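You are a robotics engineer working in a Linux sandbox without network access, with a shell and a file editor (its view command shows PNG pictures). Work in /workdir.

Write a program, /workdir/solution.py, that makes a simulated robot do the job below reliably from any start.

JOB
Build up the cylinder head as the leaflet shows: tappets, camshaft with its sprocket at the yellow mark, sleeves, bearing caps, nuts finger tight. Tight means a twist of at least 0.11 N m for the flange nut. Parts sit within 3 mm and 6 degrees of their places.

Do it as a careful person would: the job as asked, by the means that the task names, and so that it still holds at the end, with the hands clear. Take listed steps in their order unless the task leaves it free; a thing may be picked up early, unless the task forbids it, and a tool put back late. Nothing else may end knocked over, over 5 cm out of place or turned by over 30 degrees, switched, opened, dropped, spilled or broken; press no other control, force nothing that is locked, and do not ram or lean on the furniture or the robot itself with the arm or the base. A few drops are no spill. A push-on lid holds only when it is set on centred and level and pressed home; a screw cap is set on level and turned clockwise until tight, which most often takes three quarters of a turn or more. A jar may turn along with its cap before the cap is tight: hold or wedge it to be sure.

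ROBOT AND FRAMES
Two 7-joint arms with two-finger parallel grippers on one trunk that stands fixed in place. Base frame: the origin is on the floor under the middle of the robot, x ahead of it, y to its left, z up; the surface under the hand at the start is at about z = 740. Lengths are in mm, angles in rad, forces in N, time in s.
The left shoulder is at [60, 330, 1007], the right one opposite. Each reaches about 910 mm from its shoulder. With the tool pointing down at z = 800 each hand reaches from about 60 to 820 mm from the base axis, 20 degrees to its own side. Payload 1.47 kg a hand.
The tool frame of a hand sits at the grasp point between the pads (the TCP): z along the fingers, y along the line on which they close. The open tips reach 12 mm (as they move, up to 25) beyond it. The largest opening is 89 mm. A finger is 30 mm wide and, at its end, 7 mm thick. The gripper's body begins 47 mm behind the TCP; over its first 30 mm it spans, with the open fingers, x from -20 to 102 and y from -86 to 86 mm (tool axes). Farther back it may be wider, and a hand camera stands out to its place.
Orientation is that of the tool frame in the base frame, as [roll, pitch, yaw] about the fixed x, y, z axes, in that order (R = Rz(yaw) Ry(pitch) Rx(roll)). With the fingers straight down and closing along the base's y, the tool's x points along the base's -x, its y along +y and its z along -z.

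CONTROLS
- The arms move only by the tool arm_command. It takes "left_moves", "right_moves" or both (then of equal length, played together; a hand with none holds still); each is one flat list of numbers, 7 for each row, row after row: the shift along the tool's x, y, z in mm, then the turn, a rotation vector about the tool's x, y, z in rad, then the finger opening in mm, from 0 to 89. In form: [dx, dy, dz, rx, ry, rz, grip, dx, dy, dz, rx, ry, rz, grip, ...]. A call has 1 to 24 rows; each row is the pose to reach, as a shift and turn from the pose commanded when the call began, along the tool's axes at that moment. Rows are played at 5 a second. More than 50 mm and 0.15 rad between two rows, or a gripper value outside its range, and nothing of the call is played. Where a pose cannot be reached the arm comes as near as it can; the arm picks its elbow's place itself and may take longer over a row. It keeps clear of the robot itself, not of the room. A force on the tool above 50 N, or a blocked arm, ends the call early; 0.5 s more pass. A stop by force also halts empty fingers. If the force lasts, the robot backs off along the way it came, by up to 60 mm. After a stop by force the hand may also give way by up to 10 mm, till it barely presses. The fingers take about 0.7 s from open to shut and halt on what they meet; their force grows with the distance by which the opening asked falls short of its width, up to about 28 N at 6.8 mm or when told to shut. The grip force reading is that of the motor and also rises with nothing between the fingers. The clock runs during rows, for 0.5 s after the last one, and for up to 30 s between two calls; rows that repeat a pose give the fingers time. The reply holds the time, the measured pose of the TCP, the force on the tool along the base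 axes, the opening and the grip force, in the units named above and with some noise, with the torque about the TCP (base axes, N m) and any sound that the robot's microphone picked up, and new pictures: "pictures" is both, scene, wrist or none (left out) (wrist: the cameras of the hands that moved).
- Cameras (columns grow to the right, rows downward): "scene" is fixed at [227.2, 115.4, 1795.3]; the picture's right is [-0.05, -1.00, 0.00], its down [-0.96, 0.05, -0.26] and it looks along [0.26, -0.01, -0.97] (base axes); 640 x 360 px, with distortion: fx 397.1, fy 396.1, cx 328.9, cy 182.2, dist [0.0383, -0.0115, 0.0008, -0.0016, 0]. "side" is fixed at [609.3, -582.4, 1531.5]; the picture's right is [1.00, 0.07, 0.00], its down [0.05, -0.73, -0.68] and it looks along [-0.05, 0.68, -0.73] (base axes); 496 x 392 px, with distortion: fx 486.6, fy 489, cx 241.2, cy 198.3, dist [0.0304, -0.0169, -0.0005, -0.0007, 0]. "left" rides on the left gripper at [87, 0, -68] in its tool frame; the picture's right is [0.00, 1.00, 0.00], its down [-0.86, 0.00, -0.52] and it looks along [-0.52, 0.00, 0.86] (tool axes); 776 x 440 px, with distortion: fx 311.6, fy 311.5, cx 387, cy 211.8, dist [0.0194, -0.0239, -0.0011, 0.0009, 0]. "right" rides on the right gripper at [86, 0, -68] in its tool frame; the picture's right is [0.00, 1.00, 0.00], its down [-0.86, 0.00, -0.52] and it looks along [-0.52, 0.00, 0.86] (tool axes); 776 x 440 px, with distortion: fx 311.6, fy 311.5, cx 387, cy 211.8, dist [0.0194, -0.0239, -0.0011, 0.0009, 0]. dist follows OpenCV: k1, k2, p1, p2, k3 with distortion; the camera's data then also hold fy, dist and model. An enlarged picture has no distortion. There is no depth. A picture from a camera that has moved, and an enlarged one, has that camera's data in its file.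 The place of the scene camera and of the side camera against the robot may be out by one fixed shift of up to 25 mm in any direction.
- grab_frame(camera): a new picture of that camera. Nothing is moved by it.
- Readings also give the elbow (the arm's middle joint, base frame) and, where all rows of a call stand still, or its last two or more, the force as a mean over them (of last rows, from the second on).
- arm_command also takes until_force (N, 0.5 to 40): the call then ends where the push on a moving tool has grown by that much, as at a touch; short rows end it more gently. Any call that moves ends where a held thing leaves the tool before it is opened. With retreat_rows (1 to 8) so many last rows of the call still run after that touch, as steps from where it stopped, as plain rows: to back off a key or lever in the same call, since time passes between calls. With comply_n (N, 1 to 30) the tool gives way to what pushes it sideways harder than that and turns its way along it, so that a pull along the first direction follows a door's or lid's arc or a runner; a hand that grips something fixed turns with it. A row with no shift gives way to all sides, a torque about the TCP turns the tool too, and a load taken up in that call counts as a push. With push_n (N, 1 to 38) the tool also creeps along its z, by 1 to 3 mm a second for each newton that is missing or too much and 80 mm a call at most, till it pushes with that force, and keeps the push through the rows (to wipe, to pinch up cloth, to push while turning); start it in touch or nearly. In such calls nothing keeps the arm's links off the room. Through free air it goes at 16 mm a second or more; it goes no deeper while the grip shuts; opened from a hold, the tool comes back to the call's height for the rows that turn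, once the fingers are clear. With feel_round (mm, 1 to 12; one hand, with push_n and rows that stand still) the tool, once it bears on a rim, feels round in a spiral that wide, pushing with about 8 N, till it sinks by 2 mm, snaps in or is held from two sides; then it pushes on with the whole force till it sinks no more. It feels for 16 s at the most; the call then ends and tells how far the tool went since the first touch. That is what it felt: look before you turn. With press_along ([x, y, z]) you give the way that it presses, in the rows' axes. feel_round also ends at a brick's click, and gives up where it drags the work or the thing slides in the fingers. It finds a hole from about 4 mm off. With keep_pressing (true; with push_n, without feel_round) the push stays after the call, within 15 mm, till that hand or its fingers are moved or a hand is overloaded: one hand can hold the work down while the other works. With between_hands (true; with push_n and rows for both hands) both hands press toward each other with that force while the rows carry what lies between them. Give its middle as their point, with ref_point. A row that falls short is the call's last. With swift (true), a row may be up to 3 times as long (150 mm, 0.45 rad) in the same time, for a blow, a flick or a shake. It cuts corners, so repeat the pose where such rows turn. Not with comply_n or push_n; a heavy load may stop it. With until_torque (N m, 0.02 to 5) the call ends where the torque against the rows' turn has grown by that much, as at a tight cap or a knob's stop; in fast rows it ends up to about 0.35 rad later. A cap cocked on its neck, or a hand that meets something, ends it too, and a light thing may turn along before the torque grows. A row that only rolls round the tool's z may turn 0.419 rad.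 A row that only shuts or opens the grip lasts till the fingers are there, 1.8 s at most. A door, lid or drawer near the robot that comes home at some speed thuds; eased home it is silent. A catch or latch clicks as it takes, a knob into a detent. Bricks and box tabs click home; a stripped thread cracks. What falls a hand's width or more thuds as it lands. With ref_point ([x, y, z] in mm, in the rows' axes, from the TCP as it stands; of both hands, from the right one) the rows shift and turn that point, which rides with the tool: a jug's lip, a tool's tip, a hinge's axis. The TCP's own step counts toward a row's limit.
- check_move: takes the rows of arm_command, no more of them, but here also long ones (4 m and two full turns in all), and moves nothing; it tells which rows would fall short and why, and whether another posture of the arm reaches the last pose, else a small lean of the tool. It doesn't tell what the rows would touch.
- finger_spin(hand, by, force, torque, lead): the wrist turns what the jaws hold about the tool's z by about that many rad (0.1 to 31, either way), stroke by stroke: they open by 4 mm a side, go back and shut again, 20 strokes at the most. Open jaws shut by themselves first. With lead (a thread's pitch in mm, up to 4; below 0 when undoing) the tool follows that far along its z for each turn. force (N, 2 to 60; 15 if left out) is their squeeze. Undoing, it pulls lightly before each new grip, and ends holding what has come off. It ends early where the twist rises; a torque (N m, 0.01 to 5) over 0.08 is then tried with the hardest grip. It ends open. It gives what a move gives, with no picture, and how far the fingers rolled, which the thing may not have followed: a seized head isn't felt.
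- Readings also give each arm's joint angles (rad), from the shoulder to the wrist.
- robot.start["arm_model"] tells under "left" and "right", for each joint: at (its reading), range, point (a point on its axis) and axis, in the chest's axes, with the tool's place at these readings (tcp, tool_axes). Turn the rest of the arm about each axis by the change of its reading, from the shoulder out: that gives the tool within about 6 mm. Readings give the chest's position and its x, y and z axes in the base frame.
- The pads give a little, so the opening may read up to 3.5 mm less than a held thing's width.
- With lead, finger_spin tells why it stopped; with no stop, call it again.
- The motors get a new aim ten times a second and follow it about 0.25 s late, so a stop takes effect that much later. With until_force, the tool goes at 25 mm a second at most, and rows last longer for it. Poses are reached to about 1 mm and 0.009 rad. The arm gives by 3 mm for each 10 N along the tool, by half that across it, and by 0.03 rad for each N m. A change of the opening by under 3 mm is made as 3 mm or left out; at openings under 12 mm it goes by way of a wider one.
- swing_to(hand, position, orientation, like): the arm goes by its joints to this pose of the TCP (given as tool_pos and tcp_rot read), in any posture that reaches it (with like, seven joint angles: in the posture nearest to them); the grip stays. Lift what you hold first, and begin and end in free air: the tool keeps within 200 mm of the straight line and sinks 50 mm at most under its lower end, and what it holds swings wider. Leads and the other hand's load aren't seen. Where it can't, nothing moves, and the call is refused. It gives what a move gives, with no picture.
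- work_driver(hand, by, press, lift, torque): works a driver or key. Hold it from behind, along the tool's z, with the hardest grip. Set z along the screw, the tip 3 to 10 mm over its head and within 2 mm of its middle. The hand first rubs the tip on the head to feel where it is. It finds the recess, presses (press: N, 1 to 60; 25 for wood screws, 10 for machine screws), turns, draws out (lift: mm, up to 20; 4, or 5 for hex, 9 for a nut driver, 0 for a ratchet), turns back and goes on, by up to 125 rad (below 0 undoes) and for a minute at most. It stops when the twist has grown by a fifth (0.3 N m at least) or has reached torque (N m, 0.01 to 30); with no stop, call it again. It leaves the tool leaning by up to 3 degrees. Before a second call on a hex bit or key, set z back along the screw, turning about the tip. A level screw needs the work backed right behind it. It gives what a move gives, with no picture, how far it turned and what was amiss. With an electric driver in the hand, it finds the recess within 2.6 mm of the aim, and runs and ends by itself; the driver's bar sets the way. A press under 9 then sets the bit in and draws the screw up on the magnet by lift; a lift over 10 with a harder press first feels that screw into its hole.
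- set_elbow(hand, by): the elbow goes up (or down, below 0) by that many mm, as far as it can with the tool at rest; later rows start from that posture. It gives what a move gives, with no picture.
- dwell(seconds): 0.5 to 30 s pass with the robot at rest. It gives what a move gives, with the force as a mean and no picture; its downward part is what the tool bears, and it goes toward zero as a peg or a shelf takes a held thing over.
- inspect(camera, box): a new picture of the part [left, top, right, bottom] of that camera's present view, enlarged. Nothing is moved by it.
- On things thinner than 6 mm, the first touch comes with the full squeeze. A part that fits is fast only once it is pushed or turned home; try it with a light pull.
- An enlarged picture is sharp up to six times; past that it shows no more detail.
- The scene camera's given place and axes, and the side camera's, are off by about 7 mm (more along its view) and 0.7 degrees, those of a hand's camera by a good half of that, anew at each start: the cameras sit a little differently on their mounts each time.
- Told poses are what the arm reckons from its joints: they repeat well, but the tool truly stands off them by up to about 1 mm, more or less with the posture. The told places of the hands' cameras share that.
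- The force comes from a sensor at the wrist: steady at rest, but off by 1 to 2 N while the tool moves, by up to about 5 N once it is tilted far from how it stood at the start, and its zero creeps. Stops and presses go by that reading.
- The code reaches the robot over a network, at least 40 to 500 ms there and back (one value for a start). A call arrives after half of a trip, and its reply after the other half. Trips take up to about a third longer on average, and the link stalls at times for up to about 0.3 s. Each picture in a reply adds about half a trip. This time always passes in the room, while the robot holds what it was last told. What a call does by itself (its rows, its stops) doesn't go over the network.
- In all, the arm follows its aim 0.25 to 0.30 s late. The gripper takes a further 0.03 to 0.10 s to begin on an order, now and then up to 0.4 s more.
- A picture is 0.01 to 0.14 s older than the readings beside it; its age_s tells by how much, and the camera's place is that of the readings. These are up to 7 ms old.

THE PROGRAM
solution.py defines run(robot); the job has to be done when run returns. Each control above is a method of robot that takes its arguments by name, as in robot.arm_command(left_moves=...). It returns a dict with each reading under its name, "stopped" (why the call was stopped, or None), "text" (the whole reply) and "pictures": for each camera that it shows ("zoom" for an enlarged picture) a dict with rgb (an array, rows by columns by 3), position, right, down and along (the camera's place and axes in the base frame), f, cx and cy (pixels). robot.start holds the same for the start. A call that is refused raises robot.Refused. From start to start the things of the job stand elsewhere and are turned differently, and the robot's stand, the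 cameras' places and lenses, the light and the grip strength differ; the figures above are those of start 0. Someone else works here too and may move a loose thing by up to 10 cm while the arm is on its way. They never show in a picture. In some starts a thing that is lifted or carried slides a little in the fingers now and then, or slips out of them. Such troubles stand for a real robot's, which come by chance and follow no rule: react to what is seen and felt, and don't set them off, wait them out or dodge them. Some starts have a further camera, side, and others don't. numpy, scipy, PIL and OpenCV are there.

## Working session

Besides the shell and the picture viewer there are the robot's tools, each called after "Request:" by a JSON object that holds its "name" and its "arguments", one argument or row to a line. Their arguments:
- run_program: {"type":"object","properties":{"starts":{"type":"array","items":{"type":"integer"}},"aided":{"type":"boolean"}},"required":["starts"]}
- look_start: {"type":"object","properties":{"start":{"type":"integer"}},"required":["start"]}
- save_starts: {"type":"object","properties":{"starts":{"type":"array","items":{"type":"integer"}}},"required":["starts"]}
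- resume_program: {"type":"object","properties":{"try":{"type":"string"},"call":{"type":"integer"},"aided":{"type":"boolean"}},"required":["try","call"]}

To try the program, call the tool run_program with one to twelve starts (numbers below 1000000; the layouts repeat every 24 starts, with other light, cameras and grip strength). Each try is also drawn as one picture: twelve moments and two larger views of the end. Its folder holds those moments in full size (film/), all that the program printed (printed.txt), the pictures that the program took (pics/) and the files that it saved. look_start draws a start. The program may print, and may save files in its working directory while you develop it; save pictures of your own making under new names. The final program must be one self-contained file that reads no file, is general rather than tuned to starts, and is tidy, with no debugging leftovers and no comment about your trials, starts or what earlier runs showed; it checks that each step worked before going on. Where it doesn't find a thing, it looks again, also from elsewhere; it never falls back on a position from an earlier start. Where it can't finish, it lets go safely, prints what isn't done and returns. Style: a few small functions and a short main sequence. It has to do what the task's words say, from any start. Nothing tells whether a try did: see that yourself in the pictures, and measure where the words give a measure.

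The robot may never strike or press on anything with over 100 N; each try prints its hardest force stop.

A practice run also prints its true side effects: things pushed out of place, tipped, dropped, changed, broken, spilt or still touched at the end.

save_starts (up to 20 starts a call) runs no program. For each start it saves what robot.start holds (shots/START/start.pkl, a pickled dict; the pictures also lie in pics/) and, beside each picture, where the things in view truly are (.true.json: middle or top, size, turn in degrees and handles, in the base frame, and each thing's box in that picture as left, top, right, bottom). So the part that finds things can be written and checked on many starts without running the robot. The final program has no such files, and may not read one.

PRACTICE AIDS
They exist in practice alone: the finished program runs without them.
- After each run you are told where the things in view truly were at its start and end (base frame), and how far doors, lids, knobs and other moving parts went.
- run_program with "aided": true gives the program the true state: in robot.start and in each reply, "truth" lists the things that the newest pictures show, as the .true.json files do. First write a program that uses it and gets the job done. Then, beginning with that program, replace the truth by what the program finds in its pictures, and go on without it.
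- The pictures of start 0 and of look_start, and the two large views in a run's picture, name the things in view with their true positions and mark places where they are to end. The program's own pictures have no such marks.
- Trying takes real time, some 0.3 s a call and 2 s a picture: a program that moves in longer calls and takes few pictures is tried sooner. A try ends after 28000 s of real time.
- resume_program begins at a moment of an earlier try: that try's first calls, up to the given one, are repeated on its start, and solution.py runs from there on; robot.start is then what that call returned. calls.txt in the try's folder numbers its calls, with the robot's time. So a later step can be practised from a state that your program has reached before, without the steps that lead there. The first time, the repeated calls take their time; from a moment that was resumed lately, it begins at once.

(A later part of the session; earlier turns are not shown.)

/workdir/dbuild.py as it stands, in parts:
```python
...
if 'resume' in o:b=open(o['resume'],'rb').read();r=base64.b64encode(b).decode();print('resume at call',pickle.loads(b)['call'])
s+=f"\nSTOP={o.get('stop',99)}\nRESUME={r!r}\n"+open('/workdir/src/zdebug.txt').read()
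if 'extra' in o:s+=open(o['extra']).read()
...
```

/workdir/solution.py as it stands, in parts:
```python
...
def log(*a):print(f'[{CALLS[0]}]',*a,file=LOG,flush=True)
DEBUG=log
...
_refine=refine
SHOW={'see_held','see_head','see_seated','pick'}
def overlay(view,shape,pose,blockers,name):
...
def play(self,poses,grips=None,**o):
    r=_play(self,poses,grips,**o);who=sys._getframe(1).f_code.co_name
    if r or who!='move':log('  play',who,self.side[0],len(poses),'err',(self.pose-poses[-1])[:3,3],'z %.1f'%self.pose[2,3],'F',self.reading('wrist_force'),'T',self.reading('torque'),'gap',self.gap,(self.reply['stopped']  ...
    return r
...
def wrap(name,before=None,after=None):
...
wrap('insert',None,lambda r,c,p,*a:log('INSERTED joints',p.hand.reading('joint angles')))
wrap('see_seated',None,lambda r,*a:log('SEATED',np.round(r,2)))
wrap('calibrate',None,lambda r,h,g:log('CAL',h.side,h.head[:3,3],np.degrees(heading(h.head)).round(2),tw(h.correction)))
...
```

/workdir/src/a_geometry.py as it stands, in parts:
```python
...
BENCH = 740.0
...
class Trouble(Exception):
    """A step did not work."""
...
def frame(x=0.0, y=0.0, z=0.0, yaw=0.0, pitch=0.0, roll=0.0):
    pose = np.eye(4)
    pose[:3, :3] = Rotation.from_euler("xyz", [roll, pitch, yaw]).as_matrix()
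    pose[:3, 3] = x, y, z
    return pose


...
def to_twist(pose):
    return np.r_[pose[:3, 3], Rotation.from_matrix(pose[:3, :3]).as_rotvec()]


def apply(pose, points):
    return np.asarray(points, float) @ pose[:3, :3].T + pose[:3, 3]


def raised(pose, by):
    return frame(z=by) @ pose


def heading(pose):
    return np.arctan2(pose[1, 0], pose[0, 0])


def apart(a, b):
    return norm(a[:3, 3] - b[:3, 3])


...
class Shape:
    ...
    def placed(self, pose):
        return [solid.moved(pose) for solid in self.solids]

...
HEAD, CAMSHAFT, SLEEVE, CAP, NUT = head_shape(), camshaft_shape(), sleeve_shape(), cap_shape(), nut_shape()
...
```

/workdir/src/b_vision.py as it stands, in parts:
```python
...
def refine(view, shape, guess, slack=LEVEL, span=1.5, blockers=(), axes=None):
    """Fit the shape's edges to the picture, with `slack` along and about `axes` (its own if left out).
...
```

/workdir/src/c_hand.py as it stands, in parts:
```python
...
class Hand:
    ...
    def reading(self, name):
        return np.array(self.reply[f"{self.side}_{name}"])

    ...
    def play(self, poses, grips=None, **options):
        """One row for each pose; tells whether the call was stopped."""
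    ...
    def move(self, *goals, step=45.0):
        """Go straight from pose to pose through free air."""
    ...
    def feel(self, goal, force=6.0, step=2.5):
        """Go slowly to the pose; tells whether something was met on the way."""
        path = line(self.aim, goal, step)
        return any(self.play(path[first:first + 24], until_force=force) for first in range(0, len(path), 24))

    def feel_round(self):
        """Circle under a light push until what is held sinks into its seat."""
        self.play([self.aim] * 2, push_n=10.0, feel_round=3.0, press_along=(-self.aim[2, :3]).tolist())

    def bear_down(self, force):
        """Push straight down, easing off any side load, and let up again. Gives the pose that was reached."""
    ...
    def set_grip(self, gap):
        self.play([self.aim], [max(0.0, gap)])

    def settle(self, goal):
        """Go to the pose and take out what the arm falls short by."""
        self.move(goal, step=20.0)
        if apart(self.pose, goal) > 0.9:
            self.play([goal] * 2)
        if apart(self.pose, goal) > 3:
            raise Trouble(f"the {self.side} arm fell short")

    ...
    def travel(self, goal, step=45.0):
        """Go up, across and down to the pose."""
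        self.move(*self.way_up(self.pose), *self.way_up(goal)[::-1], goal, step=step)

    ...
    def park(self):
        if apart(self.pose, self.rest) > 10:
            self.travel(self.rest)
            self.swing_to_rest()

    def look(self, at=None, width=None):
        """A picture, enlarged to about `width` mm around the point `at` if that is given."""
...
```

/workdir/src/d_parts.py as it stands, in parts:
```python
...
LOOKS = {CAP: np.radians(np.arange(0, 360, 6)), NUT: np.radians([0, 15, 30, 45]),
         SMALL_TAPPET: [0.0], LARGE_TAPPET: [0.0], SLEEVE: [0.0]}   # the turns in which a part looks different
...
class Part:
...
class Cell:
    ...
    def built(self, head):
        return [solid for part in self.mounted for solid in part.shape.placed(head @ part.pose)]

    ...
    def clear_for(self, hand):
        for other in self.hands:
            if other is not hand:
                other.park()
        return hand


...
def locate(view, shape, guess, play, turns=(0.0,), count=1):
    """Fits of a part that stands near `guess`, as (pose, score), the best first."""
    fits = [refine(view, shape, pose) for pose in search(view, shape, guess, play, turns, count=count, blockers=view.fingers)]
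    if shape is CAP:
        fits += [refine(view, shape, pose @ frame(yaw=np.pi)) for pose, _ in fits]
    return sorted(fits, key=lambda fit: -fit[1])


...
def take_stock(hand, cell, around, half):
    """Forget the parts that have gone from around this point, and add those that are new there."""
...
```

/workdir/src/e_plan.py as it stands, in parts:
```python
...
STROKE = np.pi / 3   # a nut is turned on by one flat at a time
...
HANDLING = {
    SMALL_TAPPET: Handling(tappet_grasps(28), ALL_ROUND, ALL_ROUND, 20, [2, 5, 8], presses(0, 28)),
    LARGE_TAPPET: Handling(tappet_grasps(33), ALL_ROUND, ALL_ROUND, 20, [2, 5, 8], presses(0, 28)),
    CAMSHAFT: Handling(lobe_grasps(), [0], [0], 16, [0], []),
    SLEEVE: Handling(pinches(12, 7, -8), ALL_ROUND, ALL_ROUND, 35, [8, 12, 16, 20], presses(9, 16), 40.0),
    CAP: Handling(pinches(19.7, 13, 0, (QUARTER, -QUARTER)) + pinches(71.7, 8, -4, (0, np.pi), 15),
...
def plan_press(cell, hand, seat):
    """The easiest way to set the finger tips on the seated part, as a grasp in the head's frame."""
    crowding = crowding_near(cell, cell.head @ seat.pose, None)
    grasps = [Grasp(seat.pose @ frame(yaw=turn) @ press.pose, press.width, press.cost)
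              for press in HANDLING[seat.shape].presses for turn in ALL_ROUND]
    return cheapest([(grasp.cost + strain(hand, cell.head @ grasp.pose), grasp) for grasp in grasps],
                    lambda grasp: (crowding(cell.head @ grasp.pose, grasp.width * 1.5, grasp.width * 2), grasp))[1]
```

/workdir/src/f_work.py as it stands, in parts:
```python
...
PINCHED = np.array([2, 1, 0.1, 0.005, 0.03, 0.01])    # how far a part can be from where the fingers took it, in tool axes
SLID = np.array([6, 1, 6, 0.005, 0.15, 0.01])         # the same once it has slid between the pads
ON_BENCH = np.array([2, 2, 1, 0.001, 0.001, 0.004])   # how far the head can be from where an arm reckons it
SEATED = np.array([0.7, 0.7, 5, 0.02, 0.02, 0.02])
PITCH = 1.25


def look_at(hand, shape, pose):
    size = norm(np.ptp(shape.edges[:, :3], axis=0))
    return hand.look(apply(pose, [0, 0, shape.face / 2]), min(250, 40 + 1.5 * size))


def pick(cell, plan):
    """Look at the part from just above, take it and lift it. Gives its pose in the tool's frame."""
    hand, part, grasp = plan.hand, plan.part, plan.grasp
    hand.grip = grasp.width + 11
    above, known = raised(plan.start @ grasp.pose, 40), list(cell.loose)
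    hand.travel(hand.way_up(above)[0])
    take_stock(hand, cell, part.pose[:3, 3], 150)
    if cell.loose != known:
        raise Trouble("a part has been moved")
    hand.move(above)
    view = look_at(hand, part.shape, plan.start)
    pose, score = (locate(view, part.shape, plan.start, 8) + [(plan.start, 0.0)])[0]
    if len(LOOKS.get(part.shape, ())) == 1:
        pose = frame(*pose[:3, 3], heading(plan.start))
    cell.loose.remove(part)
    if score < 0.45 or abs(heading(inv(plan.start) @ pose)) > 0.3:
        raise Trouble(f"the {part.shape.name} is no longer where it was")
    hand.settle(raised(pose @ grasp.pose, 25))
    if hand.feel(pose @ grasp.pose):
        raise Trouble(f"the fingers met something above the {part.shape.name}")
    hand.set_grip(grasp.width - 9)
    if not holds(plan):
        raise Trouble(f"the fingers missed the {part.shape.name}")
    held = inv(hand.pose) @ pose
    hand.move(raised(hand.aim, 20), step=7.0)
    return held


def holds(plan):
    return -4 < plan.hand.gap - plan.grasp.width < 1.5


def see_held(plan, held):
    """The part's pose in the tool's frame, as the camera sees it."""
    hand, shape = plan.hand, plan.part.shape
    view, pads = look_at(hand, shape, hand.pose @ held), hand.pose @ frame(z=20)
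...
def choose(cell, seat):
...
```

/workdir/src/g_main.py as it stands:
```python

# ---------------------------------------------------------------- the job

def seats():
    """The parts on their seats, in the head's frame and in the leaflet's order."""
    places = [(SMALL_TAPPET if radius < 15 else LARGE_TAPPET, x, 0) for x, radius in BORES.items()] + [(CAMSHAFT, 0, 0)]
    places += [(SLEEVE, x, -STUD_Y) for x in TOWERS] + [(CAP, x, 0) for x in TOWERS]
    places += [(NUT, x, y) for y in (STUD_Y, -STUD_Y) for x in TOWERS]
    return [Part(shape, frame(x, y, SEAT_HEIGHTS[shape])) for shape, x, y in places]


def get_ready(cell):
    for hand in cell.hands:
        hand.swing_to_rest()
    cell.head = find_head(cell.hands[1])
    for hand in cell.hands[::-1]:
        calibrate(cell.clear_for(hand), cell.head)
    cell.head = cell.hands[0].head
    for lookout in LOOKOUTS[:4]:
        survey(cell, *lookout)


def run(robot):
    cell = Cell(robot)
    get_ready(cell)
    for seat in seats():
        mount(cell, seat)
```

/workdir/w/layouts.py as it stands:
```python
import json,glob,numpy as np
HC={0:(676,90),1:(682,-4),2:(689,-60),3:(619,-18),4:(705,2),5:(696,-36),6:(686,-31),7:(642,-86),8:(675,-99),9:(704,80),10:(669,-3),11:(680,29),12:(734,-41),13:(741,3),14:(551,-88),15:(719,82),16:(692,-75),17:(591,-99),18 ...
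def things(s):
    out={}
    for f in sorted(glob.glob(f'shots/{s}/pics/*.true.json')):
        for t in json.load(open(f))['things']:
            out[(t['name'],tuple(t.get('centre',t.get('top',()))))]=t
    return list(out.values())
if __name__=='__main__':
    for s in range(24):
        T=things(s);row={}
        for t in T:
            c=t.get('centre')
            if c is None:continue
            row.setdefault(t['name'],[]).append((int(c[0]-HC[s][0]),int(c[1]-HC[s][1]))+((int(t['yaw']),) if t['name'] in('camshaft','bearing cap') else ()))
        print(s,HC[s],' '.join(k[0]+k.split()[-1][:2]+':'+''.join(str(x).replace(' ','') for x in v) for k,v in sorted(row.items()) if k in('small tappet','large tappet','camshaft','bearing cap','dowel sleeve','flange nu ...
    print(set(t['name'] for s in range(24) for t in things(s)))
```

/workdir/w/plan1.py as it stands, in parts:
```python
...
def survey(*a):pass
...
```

```bash
cd /workdir && python3 - <<'E'
s=open('src/f_work.py').read()
s=s[:s.index('PITCH = 1.25')]+'''

def look_at(hand, shape, pose):
    size = norm(np.ptp(shape.edges[:, :3], axis=0))
    return hand.look(apply(pose, [0, 0, shape.face / 2]), min(250, 40 + 1.5 * size))


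def holds(plan):
    return plan.hand.grip < plan.grasp.width and -4 < plan.hand.gap - plan.grasp.width < 1.5


def see_loose(cell, plan):
    """The part's exact pose, seen from just above it."""
    hand, part, known = plan.hand, plan.part, list(cell.loose)
    take_stock(hand, cell, part.pose[:3, 3], 120)
    if cell.loose != known:
        raise Trouble("a part has been moved")
    cell.loose.remove(part)
    for pose, score in locate(look_at(hand, part.shape, plan.start), part.shape, plan.start, 8)[:1]:
        pose = frame(*pose[:3, 3], heading(plan.start)) if LOOKS.get(part.shape) == [0.0] else pose
        if score > 0.42 and abs(heading(inv(plan.start) @ pose)) < 0.3:
            return pose
    raise Trouble(f"the {part.shape.name} is no longer where it was")


def pick(cell, plan):
    """Take the part and lift it. Gives its pose in the tool's frame."""
    hand, grasp, name = plan.hand, plan.grasp, plan.part.shape.name
    hand.grip = grasp.width + 11
    hand.travel(raised(plan.start @ grasp.pose, 40))
    pose = see_loose(cell, plan)
    hand.settle(raised(pose @ grasp.pose, 25))
    if hand.feel(pose @ grasp.pose):
        raise Trouble(f"the fingers met something above the {name}")
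    hand.set_grip(grasp.width - 13)
    if not holds(plan):
        raise Trouble(f"the fingers missed the {name}")
    held = inv(hand.pose) @ pose
    hand.move(raised(hand.aim, 20), step=7.0)
    cell.free_places.append(np.r_[pose[:2, 3], BENCH])
    return held


def see_held(plan, held):
    """The part's pose in the tool's frame, as the camera sees it now."""
    hand, shape = plan.hand, plan.part.shape
    view, pads = look_at(hand, shape, hand.pose @ held), hand.pose @ frame(z=20)
    still, still_score = refine(view, shape, hand.pose @ held, PINCHED, 1.5, axes=pads)
    slid, slid_score = refine(view, shape, refine(view, shape, hand.pose @ held, SLID, 4.0, axes=pads)[0], SLID, 1.0, axes=pads)
    pose, score = (slid, slid_score) if slid_score > still_score + 0.1 and apart(slid, still) > 1.5 else (still, still_score)
    if score < 0.4 or not holds(plan):
        raise Trouble(f"the {shape.name} is not in the fingers as it was taken")
    return inv(hand.pose) @ pose


def see_head(cell, hand, view, blockers):
    """The head's pose in this picture, which takes out the arm's and the camera's own errors."""
    pose, score = refine(view, HEAD, hand.head, ON_BENCH, 2.0, cell.built(hand.head) + blockers)
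    return pose if score > 0.4 else hand.head


def lower(plan, home):
    """Lower the part onto its seat until it may be let go; tells whether it went that far."""
    hand, release = plan.hand, home[2, 3] + plan.drop
    if hand.feel(raised(home, plan.drop)) and hand.pose[2, 3] > release + 1.5 and holds(plan):
        hand.feel_round()
    DEBUG("home", (hand.pose - home)[:3, 3], "tool axes", to_twist(inv(home) @ hand.pose)[:3])
    if hand.pose[2, 3] < release - 1.5:
        hand.move(raised(hand.aim, release - hand.aim[2, 3]), step=5.0)
    return hand.pose[2, 3] < release + 1.5


def insert(cell, plan, held):
    """Line the part up over its seat and bring it on. Gives the head's pose and the part's in the tool."""
    hand, shape = plan.hand, plan.part.shape
    seat, entry = inv(cell.head) @ plan.goal, HANDLING[shape].entry
    hand.travel(raised(hand.head @ seat, entry + 10) @ inv(held), 30.0)
    for _ in range(3):
        held = see_held(plan, held)
        head = see_head(cell, hand, hand.look(apply(plan.goal, [0, 0, entry]), 220), shape.placed(hand.pose @ held))
        home = head @ seat @ inv(held)
        hand.settle(raised(home, entry + 3))
        if start_thread(hand, home, held) if shape is NUT else lower(plan, home):
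            return head, held
        hand.move(raised(hand.aim, home[2, 3] + entry + 10 - hand.aim[2, 3]), raised(home, entry + 10), step=7.0)
    raise Trouble(f"the {shape.name} does not go onto its seat")


def let_go(plan):
    plan.hand.set_grip(plan.grasp.width + 7)
    plan.hand.move(raised(plan.hand.aim, 45), step=10.0)


def set_down(cell, plan, place, held):
    """Stand the part on the bench."""
    hand = plan.hand
    hand.travel(raised(place, 15) @ inv(held), 30.0)
    held = see_held(plan, held)
    hand.settle(raised(place, 10) @ inv(held))
    hand.feel(raised(place, -4) @ inv(held), 3.0, 1.5)
    let_go(plan)
    cell.loose.append(Part(plan.part.shape, place))


def see_seated(cell, hand, seat):
    """How far the part is seen to stand above its seat; infinite if it is not there."""
    view = hand.look(apply(hand.head @ seat.pose, [0, 0, seat.shape.face]), 250 if seat.shape is CAMSHAFT else 150)
    head = see_head(cell, hand, view, seat.shape.placed(hand.head @ seat.pose))
    blockers = HEAD.placed(head) + cell.built(head)
    fits = [refine(view, seat.shape, raised(head @ seat.pose, by), SEATED, 1.5, blockers) for by in (0, 4, 8, 14)]
    pose, score = max(fits, key=lambda fit: fit[1])
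    return (pose - head @ seat.pose)[2, 3] if score > 0.4 else np.inf


def press_home(cell, hand, head, seat):
    """Press on the part with the finger tips. Gives how far it is then felt to stand above its seat."""
    grasp = plan_press(cell, hand, seat)
    if not grasp:
        return see_seated(cell, hand, seat)
    tool, hand.grip = head @ grasp.pose, 2 * grasp.width
    hand.travel(raised(tool, 25))
    if not hand.feel(raised(tool, 9)) and grasp.width:
        hand.set_grip(grasp.width)
    if not hand.feel(raised(tool, -4)):
        return -np.inf
    height = (hand.bear_down(HANDLING[seat.shape].push or 20.0) - tool)[2, 3]
    if height > 1.5:
        height = (hand.bear_down(45.0) - tool)[2, 3]
    hand.play([raised(hand.aim, 2)], [2 * grasp.width])
    hand.move(raised(hand.aim, 40), step=10.0)
    return height


# ---------------------------------------------------------------- turning a nut

PITCH = 1.25
TIGHT = 0.12   # N m beyond what the free thread takes


class Turning:
    """A hand on a nut that is on its stud. Angles count clockwise from where a stroke begins."""

    def __init__(self, hand, held, angle=0.0):
        nut = hand.aim @ held
        self.hand, self.angle, self.nut = hand, angle, frame(*nut[:3, 3], heading(nut) + angle)
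        self.grasp = inv(self.nut @ frame(yaw=-angle)) @ hand.aim

    def path(self, angle, push=0.0):
        angles = np.linspace(self.angle, angle, 2 + int(abs(angle - self.angle) / 0.135))[1:]
        return [raised(self.nut, -push - PITCH * a / (2 * np.pi)) @ frame(yaw=-a) @ self.grasp for a in angles]

    def turn(self, by, push=0.0, **options):
        """Turn on, at most to the end of the stroke; tells whether that was stopped."""
        if self.angle > STROKE - 0.03:
            self.grip_anew()
        stopped = self.hand.play(self.path(min(STROKE, self.angle + by), push), **options)
        self.angle = -heading(inv(self.nut) @ self.hand.aim @ inv(self.grasp))
        DEBUG("turn", "a %.1f" % np.degrees(self.angle), (self.hand.pose @ inv(self.grasp))[:3, 3], self.nut[:3, 3], "tw %.2f" % self.twist(), self.hand.reading("wrist_force"), self.hand.gap, self.hand.reading("finger_force"), stopped)
        return stopped

    def grip_anew(self):
        """Open, go back by one flat and shut again; the side load tells where the stud really is."""
        self.nut = frame(*0.1 * self.hand.reading("wrist_force")[:2], -PITCH / 6) @ self.nut
        back = self.path(0.0)
        stopped = self.hand.play([self.hand.aim] + back + back[-1:] * 2, [22.0] * (len(back) + 2) + [0.0])
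        self.angle = 0.0
        if stopped or not 10 < self.hand.gap < 15.5:
            raise Trouble("the fingers lost the nut")

    def twist(self):
        """The torque on the tool about the stud."""
        lever = (self.hand.pose - self.nut)[:3, 3] / 1000
        return self.hand.reading("torque")[2] + np.cross(lever, self.hand.reading("wrist_force"))[2]


def start_thread(hand, home, held):
    """Set the nut on its stud and turn it by one flat; tells whether it then holds against a light pull."""
    if not hand.feel(raised(home, 4), 4.0, 1.5):
        return False
    Turning(hand, held).turn(STROKE, push=3.0)
    resting = raised(hand.aim, 3)
    hand.play([resting] * 2)
    load = hand.reading("wrist_force")[2]
    hand.play([raised(resting, 4)] * 3)
    load -= hand.reading("wrist_force")[2]
    DEBUG("pull", load, (hand.pose - resting)[:3, 3])
    if load > 2:
        hand.play([resting] * 2)
    return load > 2


def screw_down(hand, held):
    """Run the started nut down and tighten it; tells whether the twist was reached."""
    turning, free = Turning(hand, held, STROKE), []
    for stroke in range(55):
        snug = turning.turn(STROKE, until_torque=0.15)
        free.append((turning.twist(), hand.gap))
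        twist, gap = np.median(free, axis=0)
        if snug or turning.twist() > twist + 0.08:
            twists = []
            for _ in range(5):
                turning.turn(np.radians(4))
                twists.append(turning.twist() - twist)
            DEBUG("TIGHT?", stroke, np.array(twists), "free", twist, gap, hand.gap)
            if np.mean(twists[2:]) > TIGHT or hand.gap > gap + 0.9:
                return np.mean(twists[2:]) > 0.09
    return False


# ---------------------------------------------------------------- one part from the bench to its seat

def recover(cell, plan, held):
    """After a step that failed: stand the part where it was if it is still held, then look about."""
    hand = plan.hand
    if held is not None and holds(plan):
        set_down(cell, plan, plan.start, held)
        return
    here = hand.pose[:3, 3]
    hand.set_grip(plan.grasp.width + 11)
    for place in here, plan.start[:3, 3]:
        survey(cell, *apply(inv(cell.head), place)[:2])
        if norm((here - plan.start[:3, 3])[:2]) < 100:
            break


def fetch(cell, seat):
    """Bring a part onto the seat, still held. Gives the plan, the head's pose and the part's in the tool."""
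    for _ in range(8):
        plan, held = choose(cell, seat), None
        cell.clear_for(plan.hand).park()
        try:
            held = pick(cell, plan)
            if not plan.on_bench:
                return plan, *insert(cell, plan, held)
            set_down(cell, plan, plan.goal, held)
        except Trouble as trouble:
            failure = trouble
            recover(cell, plan, held)
    raise failure


def mount(cell, seat):
    plan, head, held = fetch(cell, seat)
    hand, handling = plan.hand, HANDLING[seat.shape]
    tight = seat.shape is not NUT or screw_down(hand, held)
    let_go(plan)
    height = np.inf if handling.push else see_seated(cell, hand, seat)
    if abs(height) > 2 and handling.presses:
        height = press_home(cell, hand, head, seat)
        see_seated(cell, hand, seat)
    if abs(height) > 3 or not tight:
        raise Trouble(f"the {seat.shape.name} is not {'home' if tight else 'tight'}")
    cell.mounted.append(seat)
'''
open('src/f_work.py','w').write(s)
f='/workdir/src/zdebug.txt';s=open(f).read()
s=s.replace("SHOW={'see_held','see_head','see_seated','pick'}","SHOW={'see_held','see_head','see_seated','see_loose'}")
s=s.replace("wrap('see_seated'","wrap('press_home',None,lambda r,*a:log('PRESSED',np.round(r,2)))\nwrap('set_down',lambda c,p,pl,h:log('SETDOWN',pl[:3,3]))\nwrap('recover',lambda c,p,h:log('RECOVER',p.hand.pose[:3,3],p.hand.gap,p.hand.reply['text'][p.hand.reply['text'].find('chest axes'):][60:],[(t['name'],t.get('centre'),t.get('tilt')) for t in getattr(ROBOT[0],'last',{}).get('truth',[]) if t['name'].endswith(p.part.shape.name)]))\nwrap('choose')\nwrap('see_seated'")
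s=s.replace("if r or who!='move':","if r or who not in('move','turn','grip_anew','set_grip'):")
open(f,'w').write(s)
E
cat >> src/g_main.py <<'E'
    for hand in cell.hands:
        hand.park()
E
export OMP_NUM_THREADS=1 OPENBLAS_NUM_THREADS=1; (timeout 570 python3 w/plan1.py 22 12 9 6 16 > w/o1.txt 2>&1 & timeout 570 python3 w/plan1.py 21 13 15 19 7 > w/o2.txt 2>&1; wait); cat w/o1.txt w/o2.txt
```

```text
22 sm:l20d8c12 la:l41d8c28 la:r20d8c33 sma:NONE(its seat) sm:r20d8c19 la:r25d8c14 ca:r20d0c33 sl:l20d8c20P-20 sl:r20d8c19P-20 be:l20d4c20P-30 be:l30d6c41P-35 nu:r35d0c25 nu:r30d0c17 nu:r25d0c42 nu:r20d0c50 t42
12 sm:l15d8c10 la:l35d8c24 la:r15d8c21 sm:r15d8c25 sm:r15d8c13 la:r8d5c10 ca:r15d0c13 sl:l15d8c17P-20 sl:l25d8c22P-25 be:r30d6c18P-25 be:l30d6c27P-30 nu:l30d0c17 nu:r20d0c15 nu:r20d0c22 nut:NONE(its seat) t47
9 sm:l0d5c7 la:l0d5c9 la:l8d5c11 sm:l15d5c15 sm:r15d8c16 la:r20d8c12 ca:l15d0c11 sl:l0d8c16P-8 sl:l8d12c20P-8 be:l8d4c9P-8 be:l15d6c14P-15 nu:r35d0c23 nu:r20d0c26 nu:r30d0c34 *nu:r41d0c91 nu:l8d0c13 t57
6 sm:l8d5c7 la:l8d5c9 la:r25d8c15 sm:r8d5c12 sm:r0d5c10 la:r0d5c9 ca:r8d0c7 sl:r15d8c16P-8 sl:r8d12c16P-8 be:l8d4c7P-15 be:l15d6c28P-25 nu:l15d0c14 nu:r15d0c13 nu:r8d0c15 nu:r41d0c87 t65
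16 sm:l8d5c9 la:l25d8c15 la:r8d5c13 sm:r8d5c9 sm:r0d5c9 la:r0d5c9 ca:r8d0c8 sl:r15d8c16P-8 sl:l25d8c21P-25 be:l15d4c9P-20 *be:l0d0c7 be:r0d6c11P-15 nu:r20d0c17 nu:r8d0c13 nu:r35d0c37 nu:r41d0c84 t57
21 sm:l15d8c10 la:l35d8c22 la:r20d8c29 sm:l30d8c29 sm:r15d8c16 la:r20d8c13 ca:l15d0c28 sl:l15d8c17P-8 sl:r20d8c19P-20 be:l30d0c43P-20 *be:l20d0c35 be:r15d6c20P-25 nu:l25d0c17 nu:r30d0c23 nu:r25d0c35 nu:r20d0c31 t46
13 sm:l15d8c9 la:l35d8c22 la:r20d8c25 sm:l30d8c30 sm:r15d8c15 la:r20d8c13 ca:r15d0c22 sl:l15d8c18P-8 sl:r25d8c22P-8 be:l15d4c11P-25 be:l20d6c29P-30 nu:r35d0c20 nu:r25d0c19 nu:r30d0c41 *nu:r41d0c33 nu:r15d0c12 t48
15 sm:l8d5c7 la:l8d5c11 la:l15d5c18 sm:l25d8c18 sm:r15d8c15 la:r20d8c12 ca:l8d0c11 sl:l0d8c17P-8 sl:r20d8c19P-20 be:l8d4c7P-15 be:l15d0c44P-20 nu:l20d0c13 nu:r30d0c42 nu:l41d0c39 nu:r30d0c51 t50
19 sm:r8d5c7 la:r0d5c11 la:r0d5c11 sm:r0d5c9 sm:r0d5c9 la:r0d5c11 ca:r0d0c7 sl:r0d8c14P-8 sl:r8d12c17P-8 be:l15d4c9P-20 be:r8d0c25P-15 nu:r8d0c12 nu:r0d0c12 nu:r35d0c70 nu:r41d0c80 t78
7 sm:l0d5c7 la:l8d5c8 la:r0d5c11 sm:r0d5c7 sm:r0d5c9 la:r0d5c8 ca:r0d0c7 sl:r0d8c16P-8 sl:l15d12c21P-20 be:l8d4c7P-15 be:l25d0c54P-25 nu:r8d0c13 nu:r0d0c10 nu:r0d0c25 nu:r35d0c65 t67
```

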